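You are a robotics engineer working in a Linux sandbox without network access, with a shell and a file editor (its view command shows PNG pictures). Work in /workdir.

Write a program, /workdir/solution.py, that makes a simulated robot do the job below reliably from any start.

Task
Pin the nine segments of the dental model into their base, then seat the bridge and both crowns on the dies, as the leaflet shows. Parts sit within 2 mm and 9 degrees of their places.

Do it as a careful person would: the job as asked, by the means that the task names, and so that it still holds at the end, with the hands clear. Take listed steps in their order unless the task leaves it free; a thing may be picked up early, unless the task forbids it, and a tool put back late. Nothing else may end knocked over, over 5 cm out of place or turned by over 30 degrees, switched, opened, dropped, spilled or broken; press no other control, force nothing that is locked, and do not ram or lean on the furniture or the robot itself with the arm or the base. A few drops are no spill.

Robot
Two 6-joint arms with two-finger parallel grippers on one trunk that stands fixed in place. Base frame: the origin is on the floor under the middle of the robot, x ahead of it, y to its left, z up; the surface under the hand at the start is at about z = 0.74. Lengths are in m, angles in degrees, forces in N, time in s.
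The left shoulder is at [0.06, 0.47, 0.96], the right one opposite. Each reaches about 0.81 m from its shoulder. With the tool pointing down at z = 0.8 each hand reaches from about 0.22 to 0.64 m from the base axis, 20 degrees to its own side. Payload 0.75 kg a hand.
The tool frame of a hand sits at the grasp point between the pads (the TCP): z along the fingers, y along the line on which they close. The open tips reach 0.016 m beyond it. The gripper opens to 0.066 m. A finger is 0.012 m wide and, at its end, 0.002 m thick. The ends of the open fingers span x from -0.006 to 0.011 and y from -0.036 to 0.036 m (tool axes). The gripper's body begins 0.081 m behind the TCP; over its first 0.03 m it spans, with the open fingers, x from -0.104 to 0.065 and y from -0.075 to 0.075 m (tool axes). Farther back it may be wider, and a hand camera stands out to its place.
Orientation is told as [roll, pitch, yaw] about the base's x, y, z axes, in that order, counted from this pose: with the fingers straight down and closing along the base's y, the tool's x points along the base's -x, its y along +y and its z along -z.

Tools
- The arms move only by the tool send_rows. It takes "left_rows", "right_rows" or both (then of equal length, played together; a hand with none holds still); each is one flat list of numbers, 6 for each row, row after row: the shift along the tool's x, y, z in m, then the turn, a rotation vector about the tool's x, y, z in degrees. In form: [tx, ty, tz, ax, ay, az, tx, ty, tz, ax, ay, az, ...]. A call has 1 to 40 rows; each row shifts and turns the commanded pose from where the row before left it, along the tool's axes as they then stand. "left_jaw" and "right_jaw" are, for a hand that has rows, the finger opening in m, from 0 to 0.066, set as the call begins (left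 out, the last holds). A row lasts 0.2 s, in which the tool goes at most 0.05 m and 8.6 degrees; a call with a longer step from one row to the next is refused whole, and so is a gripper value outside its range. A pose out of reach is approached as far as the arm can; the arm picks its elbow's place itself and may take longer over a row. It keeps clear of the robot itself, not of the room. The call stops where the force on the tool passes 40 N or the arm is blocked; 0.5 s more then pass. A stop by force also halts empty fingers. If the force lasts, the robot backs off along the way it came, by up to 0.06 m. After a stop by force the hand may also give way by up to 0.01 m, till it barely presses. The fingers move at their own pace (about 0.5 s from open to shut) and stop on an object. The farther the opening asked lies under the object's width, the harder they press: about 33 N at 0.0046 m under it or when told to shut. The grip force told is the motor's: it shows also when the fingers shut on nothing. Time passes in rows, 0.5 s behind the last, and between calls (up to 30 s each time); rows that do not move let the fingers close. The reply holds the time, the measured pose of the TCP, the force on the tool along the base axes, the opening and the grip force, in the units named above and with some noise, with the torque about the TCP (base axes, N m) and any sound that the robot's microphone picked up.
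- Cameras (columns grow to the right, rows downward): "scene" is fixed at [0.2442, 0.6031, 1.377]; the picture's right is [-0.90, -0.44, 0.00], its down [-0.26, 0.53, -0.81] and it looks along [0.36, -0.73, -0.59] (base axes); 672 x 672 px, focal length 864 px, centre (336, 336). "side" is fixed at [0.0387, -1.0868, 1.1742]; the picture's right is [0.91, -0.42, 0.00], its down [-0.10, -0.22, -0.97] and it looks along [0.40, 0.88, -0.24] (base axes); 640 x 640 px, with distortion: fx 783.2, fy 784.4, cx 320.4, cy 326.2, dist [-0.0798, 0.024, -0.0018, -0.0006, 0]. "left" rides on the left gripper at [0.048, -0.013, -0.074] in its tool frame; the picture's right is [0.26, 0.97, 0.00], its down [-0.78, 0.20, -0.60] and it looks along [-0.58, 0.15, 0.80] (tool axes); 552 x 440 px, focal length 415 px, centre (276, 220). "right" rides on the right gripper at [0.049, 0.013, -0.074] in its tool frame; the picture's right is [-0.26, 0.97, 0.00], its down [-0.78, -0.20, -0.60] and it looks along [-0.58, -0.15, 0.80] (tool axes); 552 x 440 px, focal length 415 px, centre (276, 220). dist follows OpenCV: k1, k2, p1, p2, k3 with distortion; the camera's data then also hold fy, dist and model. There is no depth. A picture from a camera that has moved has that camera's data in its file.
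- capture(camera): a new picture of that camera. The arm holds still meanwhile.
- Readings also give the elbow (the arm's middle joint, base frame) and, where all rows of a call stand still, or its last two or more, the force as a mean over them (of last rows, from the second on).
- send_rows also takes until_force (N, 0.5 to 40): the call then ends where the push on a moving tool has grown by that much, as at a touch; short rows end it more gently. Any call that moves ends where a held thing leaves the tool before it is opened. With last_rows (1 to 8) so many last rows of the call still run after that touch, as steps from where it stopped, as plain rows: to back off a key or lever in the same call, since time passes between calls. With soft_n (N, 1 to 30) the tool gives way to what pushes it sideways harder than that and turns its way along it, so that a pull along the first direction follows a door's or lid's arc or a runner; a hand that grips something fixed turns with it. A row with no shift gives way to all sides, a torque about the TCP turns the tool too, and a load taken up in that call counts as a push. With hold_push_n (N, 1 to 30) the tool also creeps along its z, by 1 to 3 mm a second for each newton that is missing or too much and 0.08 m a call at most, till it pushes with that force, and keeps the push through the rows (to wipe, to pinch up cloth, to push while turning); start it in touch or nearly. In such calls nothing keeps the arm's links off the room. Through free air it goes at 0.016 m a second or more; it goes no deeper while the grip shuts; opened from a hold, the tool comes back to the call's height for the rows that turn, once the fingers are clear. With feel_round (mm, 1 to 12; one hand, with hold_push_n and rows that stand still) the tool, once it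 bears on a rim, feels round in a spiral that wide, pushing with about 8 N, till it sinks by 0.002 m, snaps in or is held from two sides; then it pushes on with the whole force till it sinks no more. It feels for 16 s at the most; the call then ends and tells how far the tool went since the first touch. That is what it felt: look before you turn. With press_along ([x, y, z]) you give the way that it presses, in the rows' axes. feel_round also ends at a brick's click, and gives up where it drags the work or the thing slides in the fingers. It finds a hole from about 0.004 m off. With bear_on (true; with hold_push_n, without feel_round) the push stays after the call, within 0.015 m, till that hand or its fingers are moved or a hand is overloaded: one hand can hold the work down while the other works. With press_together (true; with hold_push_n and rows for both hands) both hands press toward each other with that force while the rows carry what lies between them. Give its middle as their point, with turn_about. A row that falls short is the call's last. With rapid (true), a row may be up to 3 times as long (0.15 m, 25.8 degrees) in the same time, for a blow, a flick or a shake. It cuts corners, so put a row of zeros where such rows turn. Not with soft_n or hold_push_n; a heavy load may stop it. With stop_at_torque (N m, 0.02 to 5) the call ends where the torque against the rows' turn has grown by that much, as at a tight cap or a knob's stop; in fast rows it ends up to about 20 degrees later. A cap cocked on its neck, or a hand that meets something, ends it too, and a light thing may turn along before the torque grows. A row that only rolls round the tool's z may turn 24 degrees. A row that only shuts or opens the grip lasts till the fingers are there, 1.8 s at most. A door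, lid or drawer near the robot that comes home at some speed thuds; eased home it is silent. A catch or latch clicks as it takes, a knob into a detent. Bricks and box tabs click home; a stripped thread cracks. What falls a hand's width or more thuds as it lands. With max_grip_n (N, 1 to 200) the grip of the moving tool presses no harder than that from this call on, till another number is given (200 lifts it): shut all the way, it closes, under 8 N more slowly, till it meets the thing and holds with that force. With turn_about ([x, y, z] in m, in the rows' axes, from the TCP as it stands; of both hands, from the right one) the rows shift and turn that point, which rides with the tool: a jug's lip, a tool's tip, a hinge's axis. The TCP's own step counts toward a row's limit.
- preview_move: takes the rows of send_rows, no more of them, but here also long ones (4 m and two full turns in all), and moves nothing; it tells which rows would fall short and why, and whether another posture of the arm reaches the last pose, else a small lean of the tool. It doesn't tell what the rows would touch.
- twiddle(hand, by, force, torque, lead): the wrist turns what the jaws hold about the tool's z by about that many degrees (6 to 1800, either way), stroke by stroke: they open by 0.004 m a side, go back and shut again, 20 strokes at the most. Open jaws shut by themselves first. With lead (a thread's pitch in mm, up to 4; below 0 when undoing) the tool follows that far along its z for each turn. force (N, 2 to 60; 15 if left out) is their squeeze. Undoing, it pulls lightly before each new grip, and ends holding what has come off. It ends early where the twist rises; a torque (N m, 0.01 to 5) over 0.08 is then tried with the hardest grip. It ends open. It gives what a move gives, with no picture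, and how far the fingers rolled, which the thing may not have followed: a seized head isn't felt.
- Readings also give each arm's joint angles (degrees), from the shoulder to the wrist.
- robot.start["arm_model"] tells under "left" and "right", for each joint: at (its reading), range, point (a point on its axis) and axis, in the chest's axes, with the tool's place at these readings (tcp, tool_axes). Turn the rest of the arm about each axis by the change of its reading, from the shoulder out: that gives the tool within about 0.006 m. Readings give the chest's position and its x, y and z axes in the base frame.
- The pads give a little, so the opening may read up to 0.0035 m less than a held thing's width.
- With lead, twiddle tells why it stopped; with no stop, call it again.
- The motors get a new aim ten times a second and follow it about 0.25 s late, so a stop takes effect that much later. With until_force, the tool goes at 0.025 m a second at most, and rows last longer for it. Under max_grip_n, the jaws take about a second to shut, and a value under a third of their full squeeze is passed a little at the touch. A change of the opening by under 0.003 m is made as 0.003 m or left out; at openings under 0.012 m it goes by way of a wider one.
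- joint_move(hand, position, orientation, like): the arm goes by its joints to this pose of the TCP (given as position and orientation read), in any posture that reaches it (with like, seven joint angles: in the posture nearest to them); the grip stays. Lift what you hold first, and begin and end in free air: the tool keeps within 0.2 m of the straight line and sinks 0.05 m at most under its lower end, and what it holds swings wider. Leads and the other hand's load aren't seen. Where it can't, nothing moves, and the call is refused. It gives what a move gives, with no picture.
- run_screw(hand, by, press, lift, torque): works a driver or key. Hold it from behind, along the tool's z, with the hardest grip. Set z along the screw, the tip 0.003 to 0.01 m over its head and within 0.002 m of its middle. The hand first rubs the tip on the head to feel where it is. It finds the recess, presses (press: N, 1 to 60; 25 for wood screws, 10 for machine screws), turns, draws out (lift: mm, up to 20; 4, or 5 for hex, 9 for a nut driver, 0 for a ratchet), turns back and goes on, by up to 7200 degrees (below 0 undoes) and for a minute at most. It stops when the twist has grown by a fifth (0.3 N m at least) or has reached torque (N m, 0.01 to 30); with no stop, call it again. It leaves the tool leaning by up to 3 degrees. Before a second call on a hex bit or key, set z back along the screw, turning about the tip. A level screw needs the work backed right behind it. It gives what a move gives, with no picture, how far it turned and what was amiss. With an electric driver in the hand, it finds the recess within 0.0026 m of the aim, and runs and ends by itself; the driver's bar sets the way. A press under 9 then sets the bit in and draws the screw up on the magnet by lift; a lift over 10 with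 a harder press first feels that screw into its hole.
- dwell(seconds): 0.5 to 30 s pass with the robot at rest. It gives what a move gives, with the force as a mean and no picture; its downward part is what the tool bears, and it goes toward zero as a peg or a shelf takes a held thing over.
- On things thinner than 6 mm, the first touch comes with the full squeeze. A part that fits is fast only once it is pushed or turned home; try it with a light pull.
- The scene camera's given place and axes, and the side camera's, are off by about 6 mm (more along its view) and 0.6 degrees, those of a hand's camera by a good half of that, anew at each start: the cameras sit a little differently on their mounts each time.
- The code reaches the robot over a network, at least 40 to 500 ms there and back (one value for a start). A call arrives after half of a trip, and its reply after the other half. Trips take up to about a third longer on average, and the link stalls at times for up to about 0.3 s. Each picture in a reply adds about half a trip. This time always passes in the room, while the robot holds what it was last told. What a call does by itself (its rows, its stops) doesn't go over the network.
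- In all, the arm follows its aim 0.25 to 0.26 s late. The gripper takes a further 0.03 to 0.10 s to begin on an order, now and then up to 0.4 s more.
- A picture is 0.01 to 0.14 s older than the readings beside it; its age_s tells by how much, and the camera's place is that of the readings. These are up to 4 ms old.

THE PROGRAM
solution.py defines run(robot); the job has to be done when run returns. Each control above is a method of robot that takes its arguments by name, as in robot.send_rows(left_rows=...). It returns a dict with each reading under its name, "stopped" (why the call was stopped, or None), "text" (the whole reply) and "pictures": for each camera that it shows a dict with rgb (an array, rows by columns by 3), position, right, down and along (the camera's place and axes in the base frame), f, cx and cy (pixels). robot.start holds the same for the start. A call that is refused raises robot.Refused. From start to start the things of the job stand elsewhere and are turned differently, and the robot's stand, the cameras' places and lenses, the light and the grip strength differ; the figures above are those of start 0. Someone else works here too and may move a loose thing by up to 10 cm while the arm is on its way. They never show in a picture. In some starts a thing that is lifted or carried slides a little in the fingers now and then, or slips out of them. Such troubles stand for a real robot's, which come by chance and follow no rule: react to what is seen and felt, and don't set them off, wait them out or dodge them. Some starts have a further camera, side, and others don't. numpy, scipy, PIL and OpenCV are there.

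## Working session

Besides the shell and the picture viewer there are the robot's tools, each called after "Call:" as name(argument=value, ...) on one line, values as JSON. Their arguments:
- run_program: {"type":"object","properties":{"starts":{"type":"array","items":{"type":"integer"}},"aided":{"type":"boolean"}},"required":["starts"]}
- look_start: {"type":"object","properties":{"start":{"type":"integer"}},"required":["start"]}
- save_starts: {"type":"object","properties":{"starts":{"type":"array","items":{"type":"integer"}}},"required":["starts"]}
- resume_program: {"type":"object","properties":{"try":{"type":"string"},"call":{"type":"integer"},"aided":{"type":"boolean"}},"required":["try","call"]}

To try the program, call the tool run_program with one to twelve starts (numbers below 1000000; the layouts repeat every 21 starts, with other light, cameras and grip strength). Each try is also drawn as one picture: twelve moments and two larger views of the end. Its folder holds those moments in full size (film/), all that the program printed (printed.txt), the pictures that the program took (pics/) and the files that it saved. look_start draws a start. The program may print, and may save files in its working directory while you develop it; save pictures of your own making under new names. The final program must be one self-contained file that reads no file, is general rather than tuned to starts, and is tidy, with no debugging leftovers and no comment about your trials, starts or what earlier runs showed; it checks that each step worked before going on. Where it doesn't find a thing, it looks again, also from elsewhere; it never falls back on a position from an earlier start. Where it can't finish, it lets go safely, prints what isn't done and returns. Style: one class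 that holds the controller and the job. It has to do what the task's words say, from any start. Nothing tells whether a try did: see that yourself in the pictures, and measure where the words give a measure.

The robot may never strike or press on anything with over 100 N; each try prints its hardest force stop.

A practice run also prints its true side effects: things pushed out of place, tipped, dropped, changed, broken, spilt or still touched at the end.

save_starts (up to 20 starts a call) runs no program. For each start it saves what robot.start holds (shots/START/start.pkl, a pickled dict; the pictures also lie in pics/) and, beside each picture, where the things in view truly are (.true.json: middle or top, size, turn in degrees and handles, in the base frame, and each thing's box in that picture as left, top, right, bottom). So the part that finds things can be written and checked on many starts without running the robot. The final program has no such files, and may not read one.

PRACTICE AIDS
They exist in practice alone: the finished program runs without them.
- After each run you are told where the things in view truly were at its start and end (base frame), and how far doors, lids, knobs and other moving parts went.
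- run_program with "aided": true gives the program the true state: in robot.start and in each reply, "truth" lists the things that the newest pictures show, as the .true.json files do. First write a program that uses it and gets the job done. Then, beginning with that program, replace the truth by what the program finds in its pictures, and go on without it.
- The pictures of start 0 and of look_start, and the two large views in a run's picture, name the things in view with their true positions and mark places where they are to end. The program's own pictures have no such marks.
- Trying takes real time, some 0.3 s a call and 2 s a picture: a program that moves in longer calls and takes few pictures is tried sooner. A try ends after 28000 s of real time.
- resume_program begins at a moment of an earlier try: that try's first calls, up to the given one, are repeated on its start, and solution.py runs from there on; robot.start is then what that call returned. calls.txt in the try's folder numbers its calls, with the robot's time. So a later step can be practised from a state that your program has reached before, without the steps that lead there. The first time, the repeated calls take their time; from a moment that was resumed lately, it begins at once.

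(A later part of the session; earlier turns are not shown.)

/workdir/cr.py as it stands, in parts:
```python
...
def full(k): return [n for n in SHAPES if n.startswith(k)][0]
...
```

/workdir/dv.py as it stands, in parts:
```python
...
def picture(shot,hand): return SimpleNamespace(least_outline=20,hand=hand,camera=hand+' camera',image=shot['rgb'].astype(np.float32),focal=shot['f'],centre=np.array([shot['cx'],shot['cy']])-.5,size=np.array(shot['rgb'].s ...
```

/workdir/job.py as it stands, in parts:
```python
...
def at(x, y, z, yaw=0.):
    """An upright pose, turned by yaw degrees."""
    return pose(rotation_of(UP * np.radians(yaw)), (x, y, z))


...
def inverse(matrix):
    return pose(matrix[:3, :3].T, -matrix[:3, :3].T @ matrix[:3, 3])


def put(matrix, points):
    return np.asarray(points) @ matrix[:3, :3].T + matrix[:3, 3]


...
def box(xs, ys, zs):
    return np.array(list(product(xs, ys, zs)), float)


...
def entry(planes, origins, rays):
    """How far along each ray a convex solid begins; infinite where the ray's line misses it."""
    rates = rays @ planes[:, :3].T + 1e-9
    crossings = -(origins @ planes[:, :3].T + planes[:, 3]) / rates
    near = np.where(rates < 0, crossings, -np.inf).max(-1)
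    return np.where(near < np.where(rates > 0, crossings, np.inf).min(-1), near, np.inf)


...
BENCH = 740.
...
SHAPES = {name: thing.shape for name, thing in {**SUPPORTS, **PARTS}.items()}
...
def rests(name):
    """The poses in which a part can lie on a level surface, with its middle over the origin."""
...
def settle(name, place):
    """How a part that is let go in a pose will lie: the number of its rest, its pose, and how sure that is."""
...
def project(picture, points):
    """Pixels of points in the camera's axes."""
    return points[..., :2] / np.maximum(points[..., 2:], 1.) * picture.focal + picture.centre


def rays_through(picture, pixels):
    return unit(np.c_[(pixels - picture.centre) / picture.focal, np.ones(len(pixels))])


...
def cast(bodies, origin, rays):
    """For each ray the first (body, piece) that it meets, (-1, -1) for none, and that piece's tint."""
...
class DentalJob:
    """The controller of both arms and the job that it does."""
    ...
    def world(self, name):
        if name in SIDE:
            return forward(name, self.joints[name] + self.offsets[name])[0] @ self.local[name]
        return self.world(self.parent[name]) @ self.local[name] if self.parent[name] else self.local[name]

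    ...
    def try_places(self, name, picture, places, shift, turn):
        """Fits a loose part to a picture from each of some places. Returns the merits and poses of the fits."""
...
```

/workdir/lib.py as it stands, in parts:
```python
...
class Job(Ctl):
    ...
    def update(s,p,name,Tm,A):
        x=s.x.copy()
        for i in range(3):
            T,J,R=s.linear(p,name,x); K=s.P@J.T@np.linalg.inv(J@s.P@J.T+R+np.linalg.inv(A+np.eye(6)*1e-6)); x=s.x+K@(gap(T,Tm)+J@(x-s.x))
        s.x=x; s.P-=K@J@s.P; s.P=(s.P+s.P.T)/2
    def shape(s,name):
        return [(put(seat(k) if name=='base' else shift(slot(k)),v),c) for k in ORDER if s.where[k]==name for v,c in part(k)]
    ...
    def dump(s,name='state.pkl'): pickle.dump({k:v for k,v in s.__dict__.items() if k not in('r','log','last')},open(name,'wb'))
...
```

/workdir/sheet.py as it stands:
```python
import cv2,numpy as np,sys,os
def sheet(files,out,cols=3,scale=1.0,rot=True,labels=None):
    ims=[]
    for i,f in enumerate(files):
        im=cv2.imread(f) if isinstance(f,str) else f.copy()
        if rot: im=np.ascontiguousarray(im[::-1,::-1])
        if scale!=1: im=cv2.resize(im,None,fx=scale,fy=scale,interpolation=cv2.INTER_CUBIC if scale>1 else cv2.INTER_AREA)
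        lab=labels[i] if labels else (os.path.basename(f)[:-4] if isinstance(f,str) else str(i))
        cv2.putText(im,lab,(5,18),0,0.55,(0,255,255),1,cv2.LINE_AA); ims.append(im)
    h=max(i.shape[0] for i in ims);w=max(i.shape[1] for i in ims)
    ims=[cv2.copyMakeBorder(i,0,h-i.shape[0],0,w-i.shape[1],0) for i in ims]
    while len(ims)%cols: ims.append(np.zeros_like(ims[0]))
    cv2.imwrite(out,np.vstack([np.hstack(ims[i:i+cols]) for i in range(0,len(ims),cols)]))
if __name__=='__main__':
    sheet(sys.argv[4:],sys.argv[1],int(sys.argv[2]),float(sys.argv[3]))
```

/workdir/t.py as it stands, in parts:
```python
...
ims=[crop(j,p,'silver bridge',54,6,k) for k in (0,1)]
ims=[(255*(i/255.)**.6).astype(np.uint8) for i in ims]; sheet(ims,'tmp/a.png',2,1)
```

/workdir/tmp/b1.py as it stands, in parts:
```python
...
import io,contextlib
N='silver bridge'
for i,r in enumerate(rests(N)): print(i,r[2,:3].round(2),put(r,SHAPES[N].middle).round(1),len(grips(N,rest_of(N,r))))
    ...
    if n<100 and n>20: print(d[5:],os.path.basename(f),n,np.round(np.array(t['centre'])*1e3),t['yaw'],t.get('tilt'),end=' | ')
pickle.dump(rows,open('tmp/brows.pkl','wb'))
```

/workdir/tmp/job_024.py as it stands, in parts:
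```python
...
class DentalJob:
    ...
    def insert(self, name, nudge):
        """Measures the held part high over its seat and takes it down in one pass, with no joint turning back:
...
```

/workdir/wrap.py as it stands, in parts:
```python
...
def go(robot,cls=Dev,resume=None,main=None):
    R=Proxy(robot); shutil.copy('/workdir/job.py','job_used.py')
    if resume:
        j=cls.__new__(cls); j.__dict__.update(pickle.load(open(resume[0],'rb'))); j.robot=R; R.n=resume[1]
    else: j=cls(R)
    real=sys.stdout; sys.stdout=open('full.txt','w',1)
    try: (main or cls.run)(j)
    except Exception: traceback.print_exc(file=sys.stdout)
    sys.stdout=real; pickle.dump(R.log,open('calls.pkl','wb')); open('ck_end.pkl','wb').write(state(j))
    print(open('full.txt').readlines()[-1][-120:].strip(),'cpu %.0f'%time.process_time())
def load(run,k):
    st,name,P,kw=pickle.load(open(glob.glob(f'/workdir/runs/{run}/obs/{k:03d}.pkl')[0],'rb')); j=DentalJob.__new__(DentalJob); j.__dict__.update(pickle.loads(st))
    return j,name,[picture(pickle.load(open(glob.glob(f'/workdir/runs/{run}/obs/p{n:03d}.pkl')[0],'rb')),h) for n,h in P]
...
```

```bash
cd /workdir && cat > tmp/bgal.py <<'E'
import sys; sys.path.insert(0,'/workdir')
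from wrap import *
from sheet import sheet
R=pickle.load(open('tmp/brows.pkl','rb'))
def ld(r):
    st,name,P,(places,a)=pickle.load(open(f'{r[0]}/obs/{r[1]}','rb')); j=DentalJob.__new__(DentalJob); j.__dict__.update(pickle.loads(st))
    p=picture(pickle.load(open(f'{r[0]}/obs/p{P[0][0]:03d}.pkl','rb')),P[0][1]); return j,name,p,places,a
if __name__=='__main__':
    seen=set(); ims=[]; L=[]
    for k,r in enumerate(R):
        key=(r[0],tuple(r[3]['centre']),r[2])
        if r[2] not in (8,10) or key in seen: continue
        seen.add(key)
        for rr in (R[k-1],r):
            j,name,p,places,a=ld(rr)
            u=project(p,put(inverse(j.world(p.camera)),put(places[0],SHAPES[name].middle)))
            c=cv2.getRectSubPix(p.image,(80,80),tuple(map(float,u))).astype(np.uint8)[...,::-1]
            ims.append(cv2.resize(c,None,fx=2,fy=2,interpolation=cv2.INTER_CUBIC)); L.append('%d t%s'%(k,r[3].get('tilt')))
    print(len(ims)); sheet(ims,'tmp/g.png',10,1,labels=L)
E
python3 tmp/bgal.py
```

```text
Traceback (most recent call last):
  File "/workdir/tmp/bgal.py", line 15, in <module>
    j,name,p,places,a=ld(rr)
                      ~~^^^^
  File "/workdir/tmp/bgal.py", line 6, in ld
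    st,name,P,(places,a)=pickle.load(open(f'{r[0]}/obs/{r[1]}','rb')); j=DentalJob.__new__(DentalJob); j.__dict__.update(pickle.loads(st))
                                     ~~~~^^^^^^^^^^^^^^^^^^^^^^^^^^^
FileNotFoundError: [Errno 2] No such file or directory: 'runs/055_start101/obs/runs/055_start101/obs/t1113.pkl'
```

View /workdir/tmp/g.png

```text
The path /workdir/tmp/g.png does not exist. Please provide a valid path.
```

```bash
cd /workdir && sed -i "s|open(f'{r\[0\]}/obs/{r\[1\]}','rb')|open(r[1],'rb')|" tmp/bgal.py && python3 tmp/bgal.py
```

```text
80
```

View /workdir/tmp/g.png

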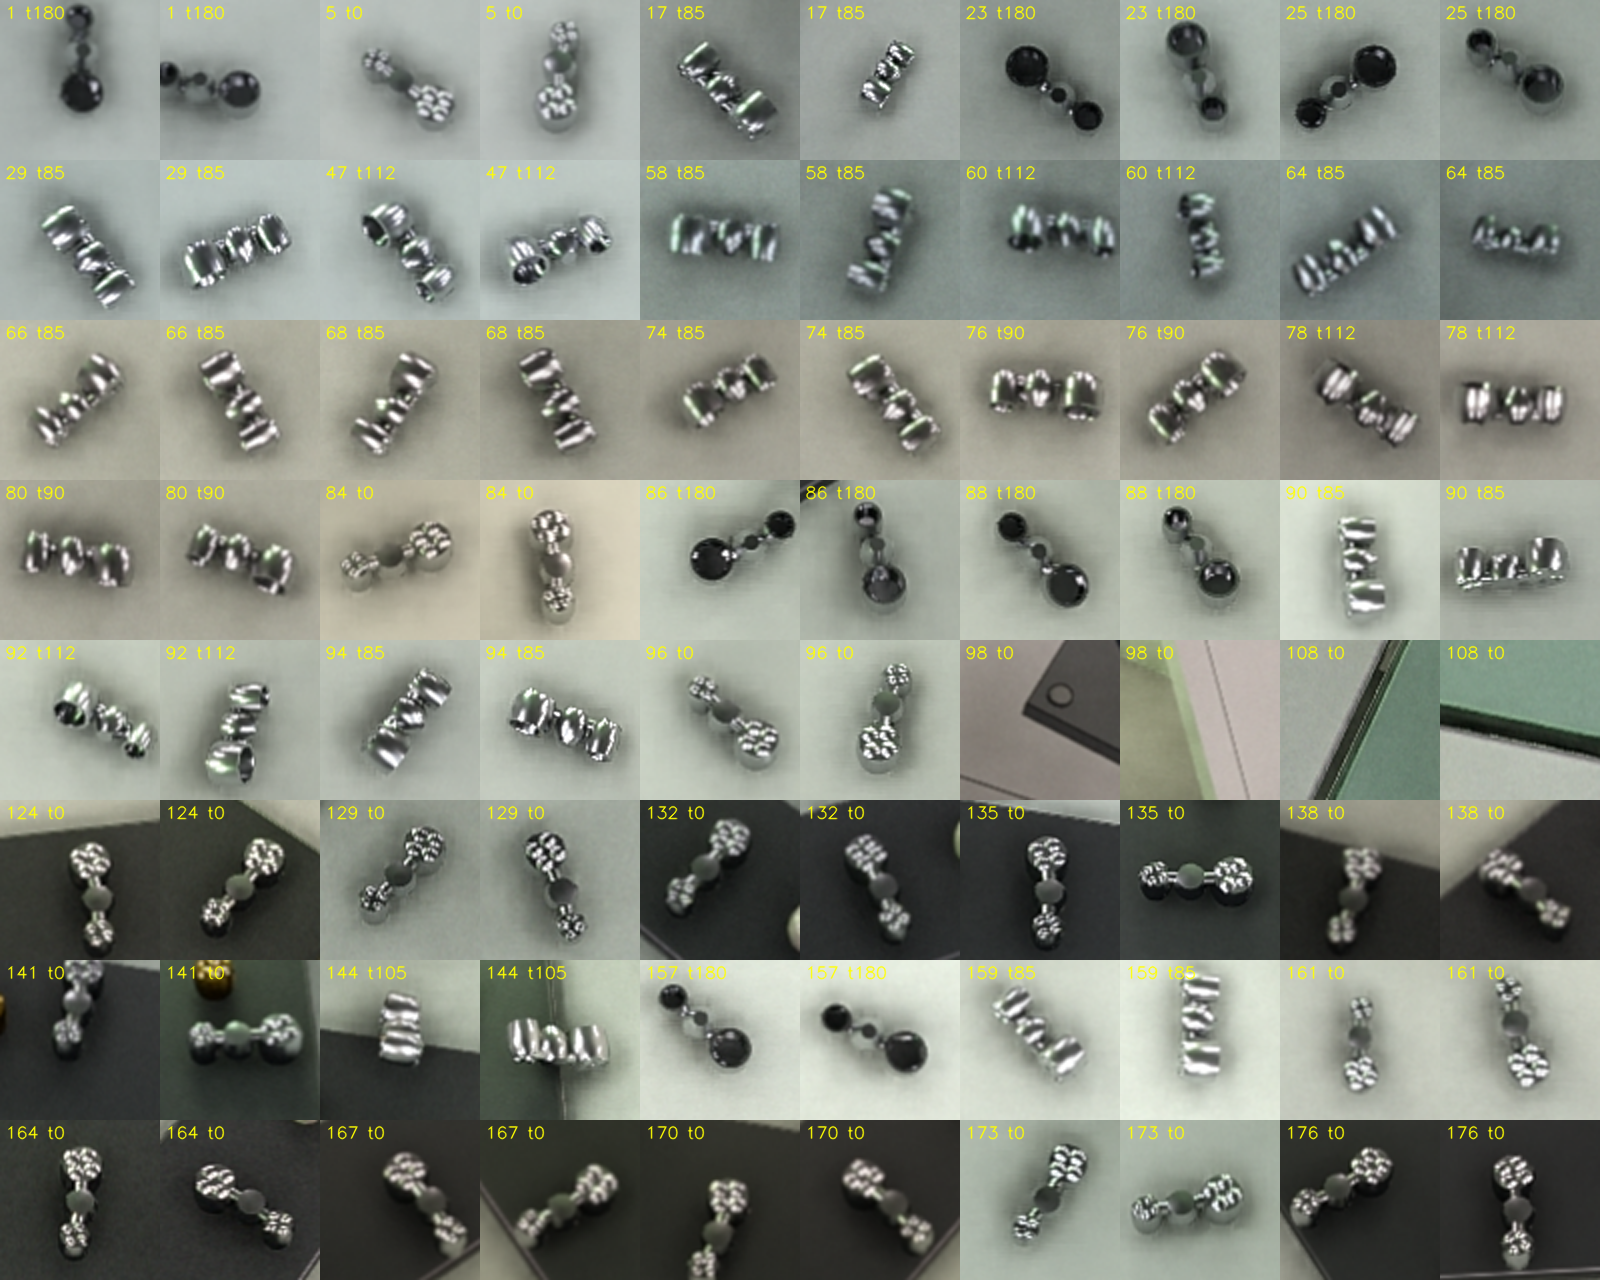

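```bash
cd /workdir && python3 sheet.py tmp/g.png 4 0.75 $(for n in 862_right 868_right 874_right 879_right 884_right 888_right 893_right 901_right 904_right 915_right 921_right 928_right; do echo runs/069_start1016/pics/$n.png; done); sed -n 835,930p runs/069_start1016/calls.txt | grep -v joint_move | tr '\n' ';'
```

```text
837 1171.2 s send_rows;839 1173.9 s dwell;840 1174.3 s capture;843 1178.2 s capture;849 1184.9 s capture;854 1190.3 s capture;855 1194.2 s send_rows;858 1199.1 s send_rows;859 1199.5 s capture;861 1202.8 s dwell;865 1209.5 s dwell;866 1209.9 s capture;867 1210.5 s capture;878 1225.2 s capture;879 1225.8 s capture;880 1229.2 s dwell;892 1242.4 s capture;893 1243.0 s capture;896 1247.8 s capture;897 1248.4 s capture;905 1258.7 s capture;906 1259.3 s capture;907 1262.9 s dwell;927 1286.3 s capture;928 1287.0 s capture;
```

View /workdir/tmp/g.png

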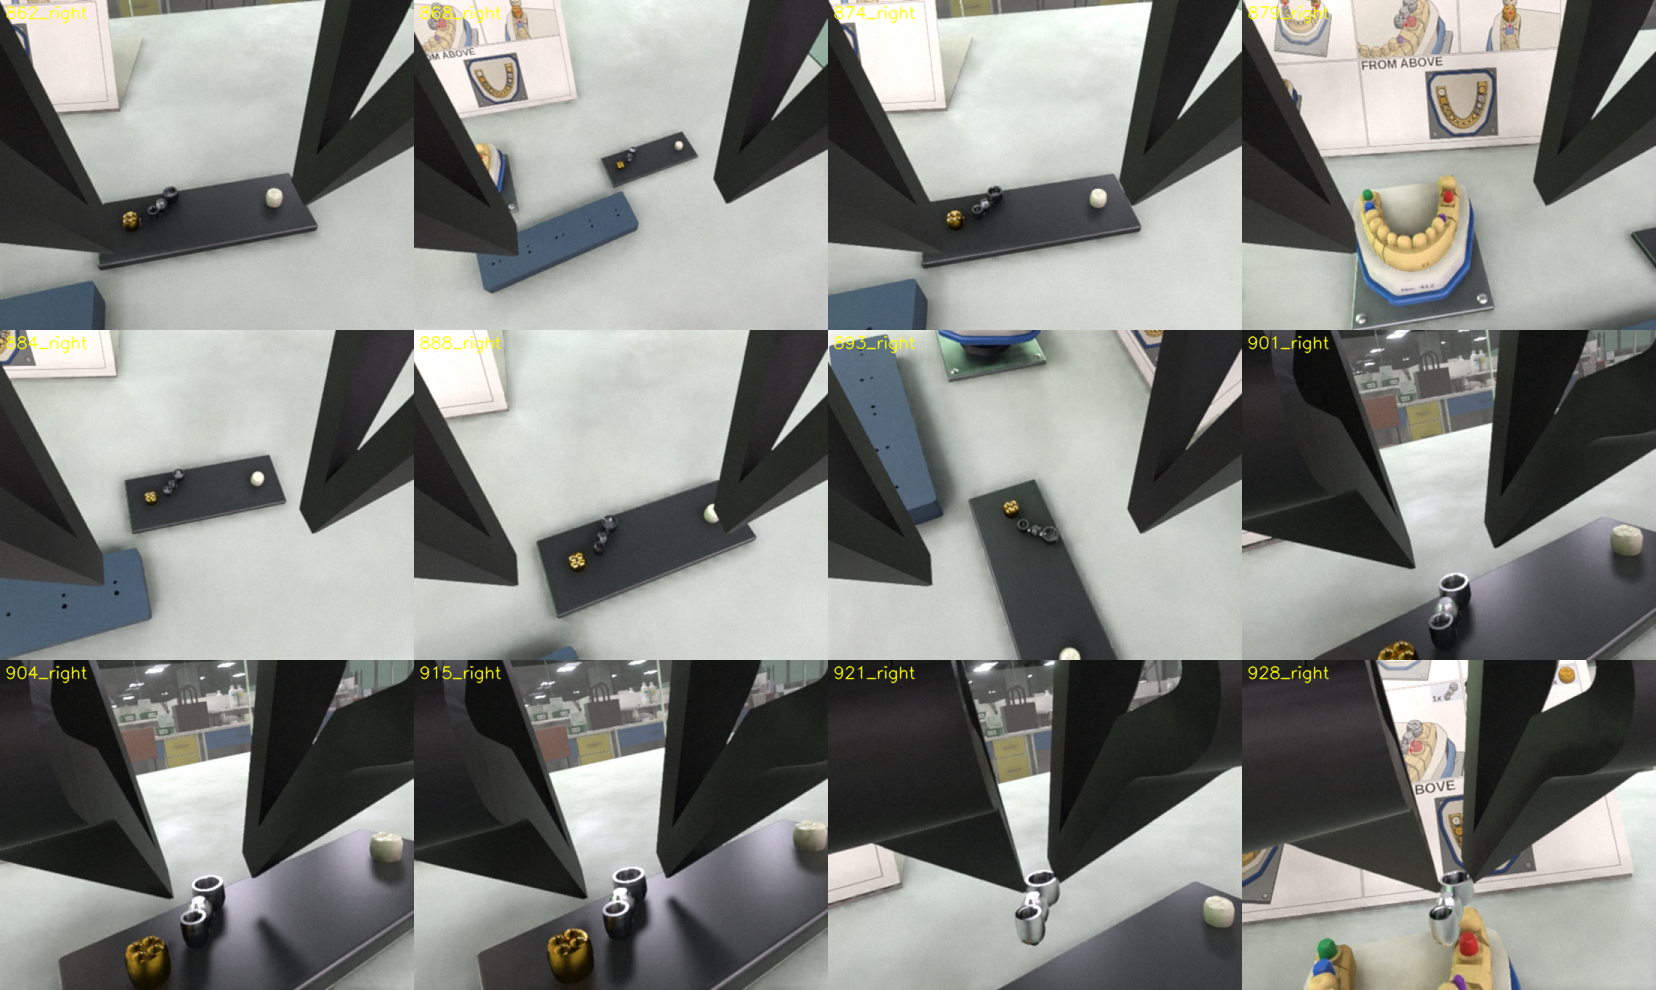

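```bash
cd /workdir && for f in $(grep -l "left the tool" runs/*/full.txt runs/*/printed.txt 2>/dev/null | grep -v "^runs/0[0-3]"); do n=$(grep -c "left the tool" $f); echo "$f $n"; done | tr '\n' ';'; echo; python3 - <<'E'
import glob,re
for f in sorted(glob.glob('/workdir/runs/*/full.txt')):
    L=open(f).readlines()
    if int(f.split('/')[-2][:3])<40: continue
    part=None; dropped=False
    for i,l in enumerate(L):
        if l.startswith('== '): part=l.split()[1]; dropped=False
        if '## dropped' in l: dropped=True
        if 'Trying' in l and 'left the tool' in l and not dropped:
            prev=[x.strip()[:40] for x in L[max(i-6,0):i] if not x.startswith('  !!')][-2:]
            print(f.split('/')[-2],part,prev)
E
```

```text
runs/040_start14/full.txt 2;runs/040_start17/full.txt 2;runs/040_start9/full.txt 2;runs/042_start22/full.txt 2;runs/044_start14/full.txt 2;runs/053_start29/full.txt 4;runs/055_start103/full.txt 2;runs/056_start114/full.txt 2;runs/063_start131/full.txt 2;runs/063_start137/full.txt 2;runs/064_start123/full.txt 2;runs/064_start138/full.txt 2;runs/064_start140/full.txt 4;runs/061_start1006/printed.txt 1;runs/069_start1016/printed.txt 2;runs/069_start1019/printed.txt 1;
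040_start14 green ['m629 l [ 0.7 -1.1  1.7] 0.3', 'o193 c630l green 0.89/180 [-0.2 -0.   0.']
040_start17 green ['m589 l [-0.3  1.1 -1.4] 0.3', 'aim 4.0 [1.75 1.87] [2.45 2.45] height 4']
040_start9 silver ['width 9.1 10.076138150496954 0', 'm774 r [-1.4  0.3 -1.4] 0.5']
042_start22 canine ['o90 c256l+257r canine 0.89/84 [-0.1  0. ', 'at seat [-0.23  0.46  7.58] [ 0.34  1.06']
044_start14 green ['## laying green die 1175', 'lay 6.187065782019366 1 [ 390.  -420.   ']
053_start29 lostfront ['o69 c300r front 0.83/234 [-1.5  0.5 -1.4', 'carry 1.1819378121 inf']
053_start29 lostbare ['aim 0.0 [1.45 0.92] [1.63 1.61] height 4', 'm3717 r [ 0.3 -0.8 -0.4] 0.4']
055_start103 white ['m1362 r [-0.5  0.6 -0.5] 0.3', 'm1363 r [2.  0.7 1.3] 0.5']
056_start114 green ['grip miss [-0.33 -0.7   0.21]', 'width 5.0 6.372186943432654 0']
063_start131 green ['grip miss [ 0.45 -0.31  0.58]', 'width 5.2 6.346757360294982 0']
063_start137 green ['o69 c261l green 0.96/171 [0.8 0.1 0.3] [', 'carry 2.501548281394051 inf']
064_start123 blue ['o46 c152r blue 0.71/133 [0.3 0.2 1.4] [-', 'carry 1.506041346367752 inf']
064_start138 silver ['m380 r [-0.7 -0.9 -1.1] 0.2', 'm381 r [-0.2  0.3 -0.7] 0.3']
064_start140 purple ['width 2.4 3.6180634484436416 0', 'm82 r [-1.1 -0.4  0.2] 0.4']
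```

```bash
cd /workdir && nproc && cat > tmp/bbench.py <<'E'
import sys; sys.path.insert(0,'/workdir'); sys.path.insert(0,'/workdir/tmp')
import os; os.environ['OMP_NUM_THREADS']=os.environ['OPENBLAS_NUM_THREADS']='1'
from bgal import *
from multiprocessing import Pool
cv2.setNumThreads(1)
def fix(j):
    j.__dict__.setdefault('lifted',set()); return j
def one(k):
    try:
        j,name,p,places,a=ld(R[k-1]); fix(j); j2,_,p2,pl2,a2=ld(R[k]); fix(j2)
        spot=put(places[0],SHAPES[name].middle); z=spot[2]-put(rests(name)[0],SHAPES[name].middle)[2]
        z=BENCH if z<BENCH+3 else BENCH+6
        places=[at(spot[0],spot[1],z,yaw)@rest for rest in rests(name) for yaw in range(0,360,24)]
        m,F=j.try_places(name,p,places,4,9)
        best=[i for i in np.argsort(-m) if m[i]>=np.sort(m.reshape(-1,15)[i//15])[-2]]
        m2,F2=j2.try_places(name,p2,F[best],3,3)
        return k,m[best],F[best],m2,F2
    except Exception as e: return k,repr(e)
if __name__=='__main__':
    seen=set(); K=[]
    for k,r in enumerate(R):
        key=(r[0],tuple(r[3]['centre']))
        if r[2] not in (8,10) or R[k-1][2] not in (60,75) or '059' in r[0]: continue
        n=sum(1 for q in K if (R[q][0],tuple(R[q][3]['centre']))==key)
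        if n<2: K.append(k)
    with Pool(int(sys.argv[1])) as P: out=P.map(one,K,1)
    pickle.dump(out,open('tmp/bbench.pkl','wb'))
    name='silver bridge'
    for o in out:
        t=R[o[0]][3]
        if len(o)==2: print(o); continue
        k,m,F,m2,F2=o; s=m+m2; i=np.argsort(-s)[:3]
        yaw=lambda T: (np.degrees(np.arctan2(T[1,0],T[0,0]))-t['yaw']+180)%360-180
        print(k,'tilt',t.get('tilt'),' '.join('r%d y%4.0f %5.1f |'%(settle(name,F2[q])[0],yaw(F2[q]),s[q]) for q in i))
E
time python3 tmp/bbench.py $(nproc)
```

```text
2
1 tilt 180 r1 y   1  26.2 | r1 y   1  24.7 | r0 y   3  -3.6 |
3 tilt 180 r1 y   0  31.3 | r1 y   1  22.3 | r0 y   1   3.6 |
5 tilt 0 r0 y -11  15.4 | r3 y  -8   8.5 | r2 y  -9   6.0 |
7 tilt 0 r0 y  -2  26.5 | r3 y 178   5.8 | r3 y  -6   4.8 |
17 tilt 85 r0 y-172  10.4 | r1 y   0   7.4 | r2 y-168   5.3 |
19 tilt 85 r3 y 178  14.7 | r2 y-166  13.0 | r1 y-173  10.9 |
23 tilt 180 r1 y  -1  36.4 | r1 y  -1  35.9 | r0 y  -1   4.4 |
25 tilt 180 r1 y  -1  51.2 | r1 y  -1  47.0 | r0 y  -1   5.5 |
27 tilt 180 r1 y  -1  26.1 | r1 y  -4  20.4 | r0 y  -1  17.8 |
29 tilt 85 r3 y   5   7.5 | r1 y-178   6.7 | r0 y   2  -3.8 |
31 tilt 85 r1 y   2  28.0 | r1 y -12  18.2 | r0 y 174   6.6 |
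47 tilt 112 r3 y 179  19.1 | r0 y  -4  16.5 | r3 y   2  14.2 |
49 tilt 112 r3 y-179  21.5 | r3 y-180  21.1 | r0 y-177  12.2 |
58 tilt 85 r0 y   5   8.3 | r2 y-165   1.0 | r1 y  -3  -3.5 |
60 tilt 112 r3 y 179   9.7 | r0 y-175   9.5 | r0 y  -3   1.4 |
62 tilt 112 r3 y-179  18.5 | r3 y  -1   0.9 | r2 y   1  -1.4 |
64 tilt 85 r3 y-179  12.2 | r1 y  -3   5.6 | r0 y 172   0.4 |
66 tilt 85 r0 y   3  12.2 | r2 y   1  -0.2 | r1 y-173  -2.6 |
68 tilt 85 r1 y 174  21.3 | r2 y 174  13.9 | r0 y  -2   5.6 |
70 tilt 85 r3 y  -1  18.1 | r1 y 179  14.8 | r0 y  -0   8.1 |
74 tilt 85 r1 y   4  19.8 | r3 y   1   9.9 | r1 y 178   3.3 |
76 tilt 90 r1 y  -3  20.0 | r2 y-180  18.9 | r2 y 170  18.7 |
78 tilt 112 r3 y   1  23.3 | r0 y-176  20.4 | r2 y   1  16.4 |
80 tilt 90 r3 y-178  33.9 | r2 y-177  10.6 | r1 y-176  10.2 |
82 tilt 90 r1 y-178  19.5 | r2 y-177  15.2 | r3 y  -1  10.8 |
84 tilt 0 r0 y  -0  30.2 | r3 y  -2  25.1 | r0 y  -9  23.6 |
86 tilt 180 r1 y   0  22.0 | r1 y  -1  15.7 | r0 y   0   9.4 |
88 tilt 180 r1 y  -1  41.7 | r1 y  -0  30.2 | r0 y  -0  22.9 |
90 tilt 85 r0 y   0  19.4 | r0 y   0  14.2 | r3 y-176  11.6 |
92 tilt 112 r3 y-179   7.5 | r0 y  -5   6.1 | r0 y-172   4.5 |
94 tilt 85 r3 y 180  28.5 | r0 y 178  15.7 | r3 y  -4   2.2 |
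96 tilt 0 r0 y  -0  53.4 | r0 y   4  11.3 | r2 y   1   8.7 |
129 tilt 0 r0 y   3  27.5 | r2 y  -2  21.3 | r0 y   5  15.4 |
132 tilt 0 r0 y  -2  49.7 | r0 y  -2  44.6 | r2 y   3  14.0 |
135 tilt 0 r0 y   0  56.5 | r0 y   0  51.0 | r3 y  -2  24.2 |
138 tilt 0 r0 y   1  16.4 | r3 y  -0  -8.0 | r3 y 171  -8.8 |
141 tilt 0 r0 y  -0  55.0 | r3 y   0  35.1 | r0 y   1  32.5 |
144 tilt 105 r2 y -10  -0.0 | r3 y 175  -7.6 | r0 y 177  -8.4 |
147 tilt 105 r2 y  -7  -5.9 | r3 y 174 -10.1 | r2 y 174 -11.5 |
157 tilt 180 r1 y   1  30.5 | r1 y  -3  29.9 | r0 y   0   2.3 |
159 tilt 85 r3 y-176   6.1 | r2 y  -1   0.6 | r2 y  -1   0.2 |
161 tilt 0 r0 y   5  12.4 | r2 y  -5   6.2 | r3 y  -8  -2.0 |
164 tilt 0 r0 y   1  58.5 | r0 y   1  57.7 | r2 y   4  41.2 |
167 tilt 0 r0 y   1  41.1 | r0 y   1  40.6 | r2 y   5  15.8 |
170 tilt 0 r0 y   1  48.1 | r0 y   0  43.9 | r2 y   9  15.0 |
173 tilt 0 r2 y-175   8.6 | r0 y -10  -0.8 | r2 y   3  -4.6 |
176 tilt 0 r0 y   0  56.8 | r0 y   0  54.1 | r3 y   4  23.1 |
real	5m57.163s
user	11m15.858s
sys	0m28.965s
```

```bash
cd /workdir && sed -n 199,241p job.py; sed -n 549,579p job.py; python3 -c "
from dv import *
for r in rests('silver bridge'): print(np.degrees(np.arccos(r[2,2])).round(), r[:3,:3].round(2).tolist(), put(r,SHAPES['silver bridge'].middle))
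for r in rests('gold crown'): print(np.degrees(np.arccos(r[2,2])).round(),end=' ')
"
cat > tmp/bg2.py <<'E'
import sys; sys.path.insert(0,'/workdir'); sys.path.insert(0,'/workdir/tmp')
from bgal import *
out=pickle.load(open('tmp/bbench.pkl','rb')); ims=[];L=[]
for k,m,F,m2,F2 in out:
    t=R[k][3]
    if t['tilt'] in (0,180) or k in (19,31,49,62,70,82,147): continue
    for rr,T in ((R[k-1],F[np.argmax(m+m2)]),(R[k],F2[np.argmax(m+m2)])):
        j,name,p,places,a=ld(rr); C=inverse(j.world(p.camera)); mid=put(T,SHAPES[name].middle)
        u=project(p,put(C,mid)); c=cv2.getRectSubPix(p.image,(66,66),tuple(map(float,u))).astype(np.uint8)[...,::-1]
        c=cv2.resize(c,None,fx=3,fy=3,interpolation=cv2.INTER_CUBIC)
        v=project(p,put(C,mid+13*np.array([np.cos(np.radians(t['yaw'])),np.sin(np.radians(t['yaw'])),0])))
        cv2.circle(c,tuple(((v-u+33)*3).astype(int)),3,(0,0,255),-1)
        ims.append(c); L.append('%d t%s'%(k,t['tilt']))
sheet(ims,'tmp/g.png',8,1,labels=L)
E
python3 tmp/bg2.py
```

```text
def model(pieces, spacing=.6):
    """A body made of convex (corners, colour) pieces, with points along all their edges."""
    solids, samples, cones = [], [], []
    for index, (corners, colour) in enumerate(pieces):
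        hull = ConvexHull(corners)
        centre = corners.mean(0)
        radius = np.linalg.norm(corners - centre, axis=1).max()
        solids.append(SimpleNamespace(planes=np.unique(hull.equations.round(5), axis=0), corners=corners,
                                      centre=centre, radius=radius, tint=TINT[colour]))
        cones += [np.r_[(face.sum(0) + centre) / 4, abs(np.linalg.det(face - centre))]
                  for face in corners[hull.simplices]]
        for face, side in product(range(len(hull.simplices)), range(3)):
            normal, next_normal = hull.equations[[face, hull.neighbors[face, side]], :3]
            if face < hull.neighbors[face, side] and normal @ next_normal < .9999:
                start, end = corners[np.delete(hull.simplices[face], side)]
                count = int(np.linalg.norm(end - start) / (spacing * max(1., radius / 25))) + 1
                samples += [np.r_[start + (end - start) * (i + .5) / count, (end - start) / count,
                                  normal, next_normal, index] for i in range(count)]
    points, runs, normals, next_normals, owners = np.split(np.array(samples), [3, 6, 9, 12], axis=1)
    middle = np.average(np.array(cones)[:, :3], 0, np.array(cones)[:, 3])
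    return SimpleNamespace(solids=solids, points=points, runs=runs, normals=normals, next_normals=next_normals,
                           owners=owners[:, 0].astype(int), middle=middle)


def entry(planes, origins, rays):
    """How far along each ray a convex solid begins; infinite where the ray's line misses it."""
    rates = rays @ planes[:, :3].T + 1e-9
    crossings = -(origins @ planes[:, :3].T + planes[:, 3]) / rates
    near = np.where(rates < 0, crossings, -np.inf).max(-1)
    return np.where(near < np.where(rates > 0, crossings, np.inf).min(-1), near, np.inf)


def covers(shape, points):
    """Which points, in the model's axes, lie over or under its first piece."""
    return np.isfinite(entry(shape.solids[0].planes, points, UP))


def clearance(bodies, points):
    """The least distance (or a little less) from the points to the (pose, model) bodies."""
    return min((put(inverse(place), points) @ solid.planes[:, :3].T + solid.planes[:, 3]).max(1).min()
               for place, shape in bodies for solid in shape.solids)


def fine_detail(picture):
    """The picture without its soft shades and shadows. Faint edges stand out in it, but a short piece of outline
    proves less."""
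    sharp, soft = (cv2.GaussianBlur(picture.image, (0, 0), radius) for radius in (.8, 2))
    return SimpleNamespace(**dict(vars(picture), image=np.clip(128 + 8 * (sharp - soft), 0, 255), least_outline=40))


def in_view(picture, pixels, border=4):
    return np.all((pixels > border) & (pixels < picture.size - 1 - border), axis=-1)


def cast(bodies, origin, rays):
    """For each ray the first (body, piece) that it meets, (-1, -1) for none, and that piece's tint."""
    depths, hits, tints = np.full(len(rays), np.inf), np.full((len(rays), 2), -1), np.zeros((len(rays), 4))
    for number, (place, shape) in enumerate(bodies):
        start, directions = put(inverse(place), origin), rays @ place[:3, :3]
        for index, solid in enumerate(shape.solids):
            toward = solid.centre - start
            near = np.flatnonzero(toward @ toward - np.maximum(directions @ toward, 0) ** 2 < solid.radius ** 2)
            if len(near):
                found = entry(solid.planes, start, directions[near])
                first = (found > 0) & (found < depths[near])
                depths[near[first]], hits[near[first]], tints[near[first]] = found[first], (number, index), solid.tint
    return hits, tints


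def agreement(changes, tints):
    """How far changes of colour go the expected ways."""
    return (changes * tints[..., :3]).sum(-1) + np.abs(changes).mean(-1) * np.abs(tints[..., 3])


0.0 [[1.0, 0.0, 0.0], [0.0, 1.0, 0.0], [0.0, 0.0, 1.0]] [0.   0.   3.98]
179.0 [[1.0, 0.0, 0.01], [0.0, -1.0, 0.0], [0.01, 0.0, -1.0]] [0.   0.   4.16]
92.0 [[0.0, 0.03, 1.0], [1.0, -0.08, 0.0], [0.08, 1.0, -0.03]] [0.   0.   4.46]
92.0 [[0.0, -0.03, 1.0], [-1.0, -0.08, 0.0], [0.08, -1.0, -0.03]] [0.   0.   4.57]
0.0 180.0 92.0 92.0 92.0 92.0 92.0 92.0 92.0 92.0 92.0 92.0 92.0 92.0 92.0 92.0 92.0 92.0 
```

View /workdir/tmp/g.png

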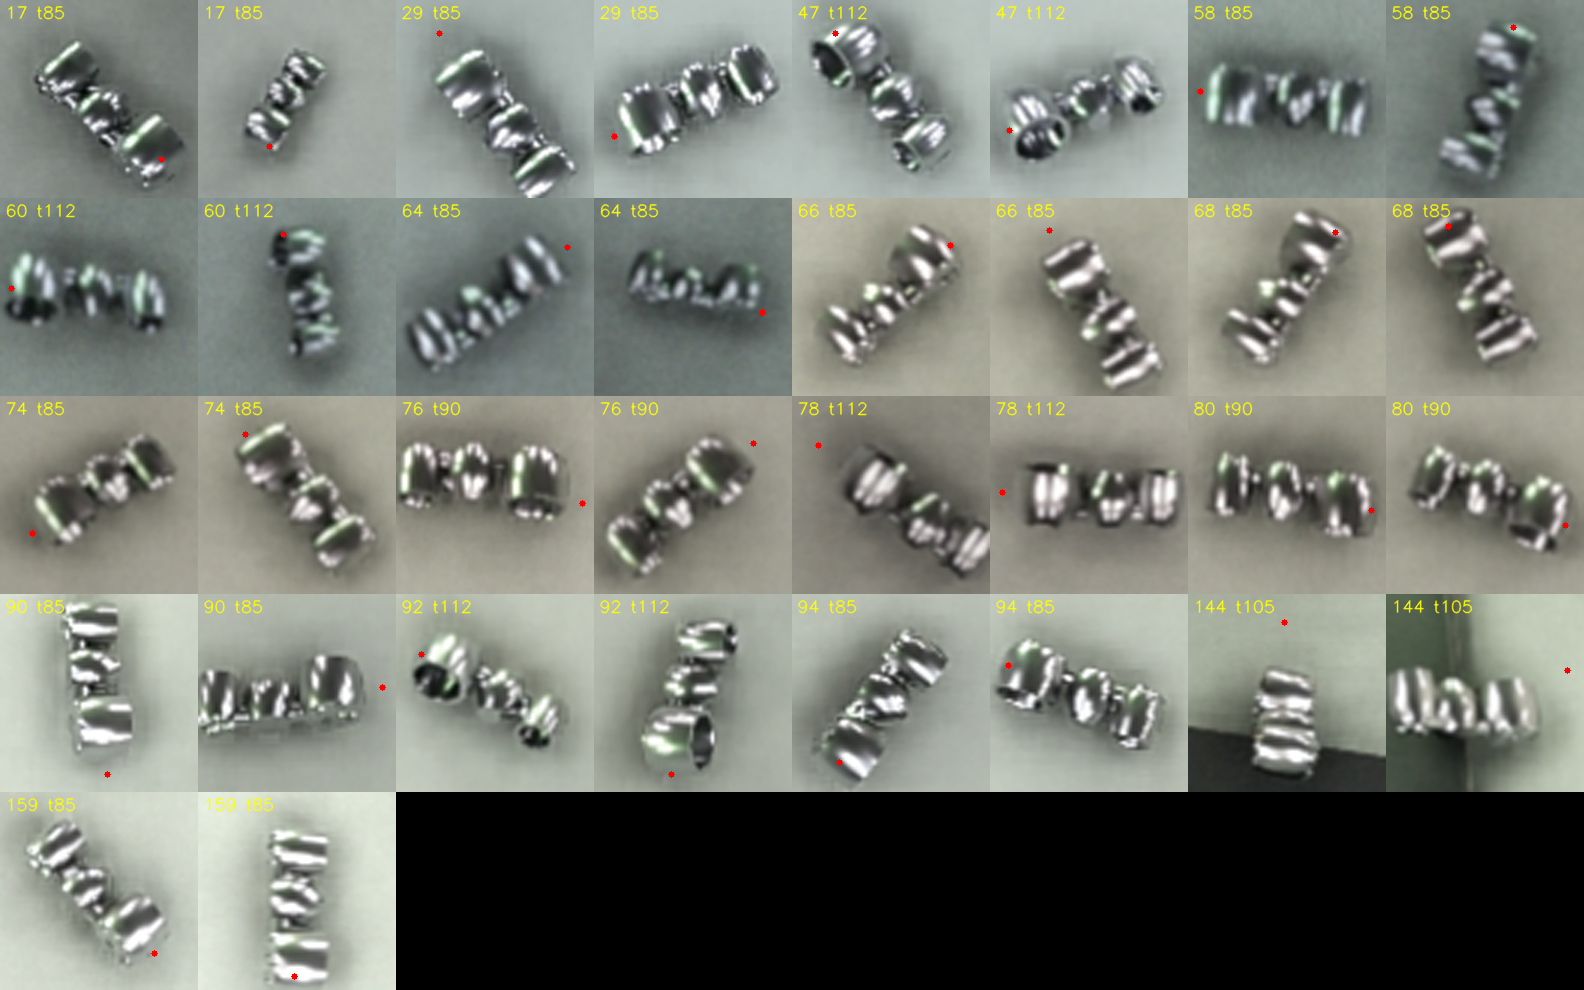

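```bash
cd /workdir && cat > tmp/bt.py <<'E'
import sys; sys.path.insert(0,'/workdir'); sys.path.insert(0,'/workdir/tmp')
import os; os.environ['OMP_NUM_THREADS']=os.environ['OPENBLAS_NUM_THREADS']='1'
from bgal import *
from multiprocessing import Pool
cv2.setNumThreads(1)
name='silver bridge'; shape=SHAPES[name]; H=40; S=14
def render(j,p,place):
    cam=j.world(p.camera); u=project(p,put(inverse(cam)@place,shape.middle)).round()
    px=u+box(range(-H,H+1),range(-H,H+1),[0])[:,1::-1]
    rays=rays_through(p,px)@cam[:3,:3].T; hits,_=cast([(place,shape)],cam[:3,3],rays)
    eye,d=put(inverse(place),cam[:3,3]),rays@place[:3,:3]; n=np.zeros_like(d)
    for i,s in enumerate(shape.solids):
        m=hits[:,1]==i
        pt=eye+d[m]*entry(s.planes,eye,d[m])[:,None]; n[m]=s.planes[(pt@s.planes[:,:3].T+s.planes[:,3]).argmax(1),:3]
    rz=(d-2*(d*n).sum(1)[:,None]*n)@place[2,:3]
    cls=np.where(hits[:,1]<0,0,np.where(hits[:,1]>2,1,np.where((n[:,2]>.6)&(hits[:,1]!=1),2,np.where(n[:,2]>.99,3,np.where(n[:,2]<-.99,4,5+np.digitize(rz,[-.3,0,.3,.6]))))))
    return u,cls.reshape(2*H+1,-1).astype(np.uint8)
def hyps():
    return [(r,y) for r in range(4) for y in range(0,360,10)]
def pose_of(r,y,spot):
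    T=rests(name)[r]; h=np.degrees(np.arctan2(T[1,0],T[0,0])); return at(*spot,y-h)@T
def one(k):
    res=[]
    for q in (k-1,k):
        j,_,p,places,a=ld(R[q]); m=put(places[0],shape.middle); z=BENCH if m[2]<BENCH+7.5 else BENCH+6
        if q==k: m=put(BEST[k],shape.middle)
        T=[render(j,p,pose_of(r,y,(m[0],m[1],z))) for r,y in hyps()]
        res.append((p.image.astype(np.uint8),np.array([t[0] for t in T]),np.array([t[1] for t in T])))
    return k,R[k][3],res
out=pickle.load(open('tmp/bbench.pkl','rb')); BEST={o[0]:o[4][np.argmax(o[1]+o[3])] for o in out}
if __name__=='__main__':
    with Pool(2) as P: D=P.map(one,list(BEST),1)
    pickle.dump(D,open('tmp/bt.pkl','wb'))
E
time python3 tmp/bt.py; ls -la tmp/bt.pkl
```

```text
-rw-r--r-- 1 agent agent 157542632 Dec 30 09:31 tmp/bt.pkl
real	0m36.609s
user	1m9.864s
sys	0m0.594s
```

```bash
cd /workdir && cat > tmp/bt2.py <<'E'
import pickle,numpy as np,cv2,sys
np.set_printoptions(precision=2,suppress=True,linewidth=200)
D=pickle.load(open('tmp/bt.pkl','rb')); H=40; S=16
hy=[(r,y) for r in range(4) for y in range(0,360,10)]
def feats(im):
    g=im.mean(2).astype(np.uint8); lev=np.log(g.astype(np.float32)+10); bg=np.log(cv2.medianBlur(g,51).astype(np.float32)+10)
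    hi,lo=cv2.dilate(lev,np.ones((3,3))),cv2.erode(lev,np.ones((3,3))); bench=np.log(np.percentile(g,75)+10)
    return dict(lev=lev,bg=bg,hi=hi,lo=lo,bench=np.full_like(lev,bench))
def crop(F,u): return {k:cv2.getRectSubPix(np.float32(v),(2*(H+S)+1,)*2,tuple(map(float,u))) for k,v in F.items()}
data=[]
for k,t,res in D:
    data.append((k,t,[(crop(feats(im),U[0]),U-U[0],T) for im,U,T in res]))
def truthful(t):
    rs=[0] if t['tilt']==0 else [1] if t['tilt']==180 else [2,3]
    return [i for i,(r,y) in enumerate(hy) if r in rs and abs((y-t['yaw']+180)%360-180)<=16]
def scores(terms,F,T,idx=None):
    maps=[(np.float32(f(F)),np.float32(w)) for f,w in terms]; out=[];loc=[]
    for i in (range(len(T)) if idx is None else idx):
        c=sum(cv2.matchTemplate(m,w[T[i]],cv2.TM_CCORR) for m,w in maps); out.append(c.max()); loc.append(np.unravel_index(c.argmax(),c.shape))
    return np.array(out),loc
def evaluate(terms,verbose=True):
    ok=0;bad=[];side={}
    for k,t,V in data:
        ss=[scores(terms,F,T)[0] for F,_,T in V]; s=sum(ss); good=truthful(t); i=s.argmax(); other=np.delete(s,good).max()
        wrongcls=max(s[q] for q,(r,y) in enumerate(hy) if (min(r,2)!=min(hy[good[0]][0],2) or abs((y-t['yaw']+180)%360-180)>60))
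        ok+=i in good
        if i not in good: bad.append('%d(t%d:r%d y%d)'%(k,t['tilt'],hy[i][0],(hy[i][1]-t['yaw']+180)%360-180))
        if t['tilt'] not in (0,180): side[k]='%d:%.0f'%(k,max(s[q] for q in good if hy[q][0]==2)-max(s[q] for q in good if hy[q][0]==3))
        if verbose>1: print(k,t['tilt'],'%.0f %.0f'%(s[good].max(),wrongcls),end=' | ')
    print(ok,len(data),bad); print(' '.join(side.values()))
def stats(terms):
    acc={c:[] for c in range(10)}
    for k,t,V in data:
        good=truthful(t); s=sum(scores(terms,F,T,good)[0] for F,_,T in V); i=good[s.argmax()]
        for F,_,T in V:
            (a,b),=scores(terms,F,T,[i])[1]; W={n:v[a:a+2*H+1,b:b+2*H+1] for n,v in F.items()}
            X=np.dstack([W['lev']-W['bg'],W['hi']-W['lo'],W['lev']-W['bench'],W['hi']-W['bench'],W['bg']-W['bench']])
            for c in acc: acc[c].append(X[T[i]==c])
    for dark in (0,1):
        for c in acc:
            X=np.vstack(acc[c]); X=X[(X[:,4]<-.5)==dark]
            if len(X): print('tile' if dark else 'bench',c,len(X),*[np.percentile(X[:,q],[15,50,85]) for q in range(4)])
if __name__=='__main__':
    odd=lambda F: np.tanh(np.maximum(F['hi']-F['bg'],F['bg']-F['lo'])/.3)-.6
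    terms=[(odd,[0,1,1,1,.5,0,0,.5,1,1])]
    evaluate(terms); stats(terms)
E
time python3 tmp/bt2.py
```

```text
14 47 ['1(t180:r2 y4)', '3(t180:r0 y4)', '5(t0:r2 y1)', '17(t85:r3 y-176)', '19(t85:r3 y-176)', '23(t180:r0 y-6)', '25(t180:r3 y-176)', '27(t180:r0 y-6)', '29(t85:r2 y173)', '47(t112:r2 y-179)', '60(t112:r0 y-5)', '62(t112:r0 y-5)', '70(t85:r3 y179)', '76(t90:r3 y177)', '80(t90:r3 y-179)', '82(t90:r3 y-179)', '84(t0:r3 y-176)', '86(t180:r0 y4)', '88(t180:r0 y-2)', '90(t85:r3 y-175)', '96(t0:r2 y4)', '132(t0:r3 y175)', '135(t0:r3 y-176)', '138(t0:r2 y177)', '141(t0:r2 y-4)', '144(t105:r3 y164)', '147(t105:r3 y174)', '157(t180:r0 y0)', '164(t0:r2 y-180)', '167(t0:r3 y179)', '170(t0:r3 y6)', '173(t0:r3 y-177)', '176(t0:r3 y-175)']
17:9 19:4 29:-12 31:-12 47:-14 49:-20 58:-4 60:0 62:3 64:13 66:6 68:6 70:3 74:-19 76:19 78:-9 80:11 82:11 90:20 92:-4 94:-11 144:23 147:24 159:4
bench 0 438309 [-0.11 -0.02  0.01] [0.01 0.03 0.08] [-0.25 -0.08 -0.02] [-0.2  -0.07 -0.01]
bench 1 4867 [-1.63 -1.2  -0.52] [0.13 0.51 1.19] [-1.82 -1.43 -0.71] [-1.56 -1.06 -0.32]
bench 2 10386 [-0.7  -0.25  0.23] [0.37 0.78 1.35] [-0.86 -0.4   0.08] [-0.35  0.09  0.28]
bench 3 2515 [-0.81 -0.55 -0.22] [0.11 0.27 0.7 ] [-1.03 -0.74 -0.43] [-0.89 -0.5  -0.17]
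bench 4 4272 [-1.34 -0.8  -0.3 ] [0.31 0.79 1.31] [-1.54 -1.01 -0.48] [-1.06 -0.51 -0.24]
bench 5 15634 [-0.65 -0.28 -0.09] [0.11 0.39 0.97] [-0.87 -0.45 -0.27] [-0.53 -0.32  0.04]
bench 6 4900 [-0.54 -0.22  0.15] [0.23 0.57 1.02] [-0.76 -0.4  -0.03] [-0.44 -0.18  0.28]
bench 7 5388 [-0.64 -0.27  0.2 ] [0.24 0.59 1.07] [-0.85 -0.44  0.01] [-0.48 -0.16  0.29]
bench 8 6006 [-0.69 -0.18  0.36] [0.37 0.71 1.13] [-0.89 -0.34  0.18] [-0.39  0.14  0.34]
bench 9 13565 [-0.82 -0.31  0.35] [0.26 0.62 1.05] [-0.98 -0.48  0.17] [-0.69  0.02  0.34]
tile 0 94294 [-0.15 -0.02  0.02] [0.04 0.06 0.15] [-1.32 -1.2  -1.05] [-1.28 -1.16 -0.98]
tile 2 6839 [-0.64  0.41  1.1 ] [0.34 0.73 1.33] [-1.87 -0.74 -0.04] [-1.46 -0.22  0.26]
tile 3 2084 [-0.68  0.25  0.85] [0.18 0.57 1.34] [-1.89 -0.99 -0.39] [-1.64 -0.72  0.03]
tile 5 5730 [-0.51 -0.19  0.39] [0.09 0.26 0.85] [-1.74 -1.39 -0.74] [-1.56 -1.3  -0.33]
tile 6 369 [-0.55 -0.05  0.78] [0.09 0.45 1.03] [-1.79 -1.09 -0.32] [-1.6  -0.95 -0.02]
tile 7 689 [-0.43  0.02  0.85] [0.07 0.55 1.18] [-1.67 -1.05 -0.24] [-1.54 -0.67  0.15]
tile 8 302 [-0.17  0.02  0.73] [0.08 0.39 1.  ] [-1.48 -0.96 -0.25] [-1.43 -0.62  0.15]
tile 9 585 [-0.1   0.11  1.09] [0.06 0.43 1.  ] [-1.41 -0.84  0.08] [-1.38 -0.26  0.17]
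real	0m11.802s
user	0m11.618s
sys	0m0.272s
```

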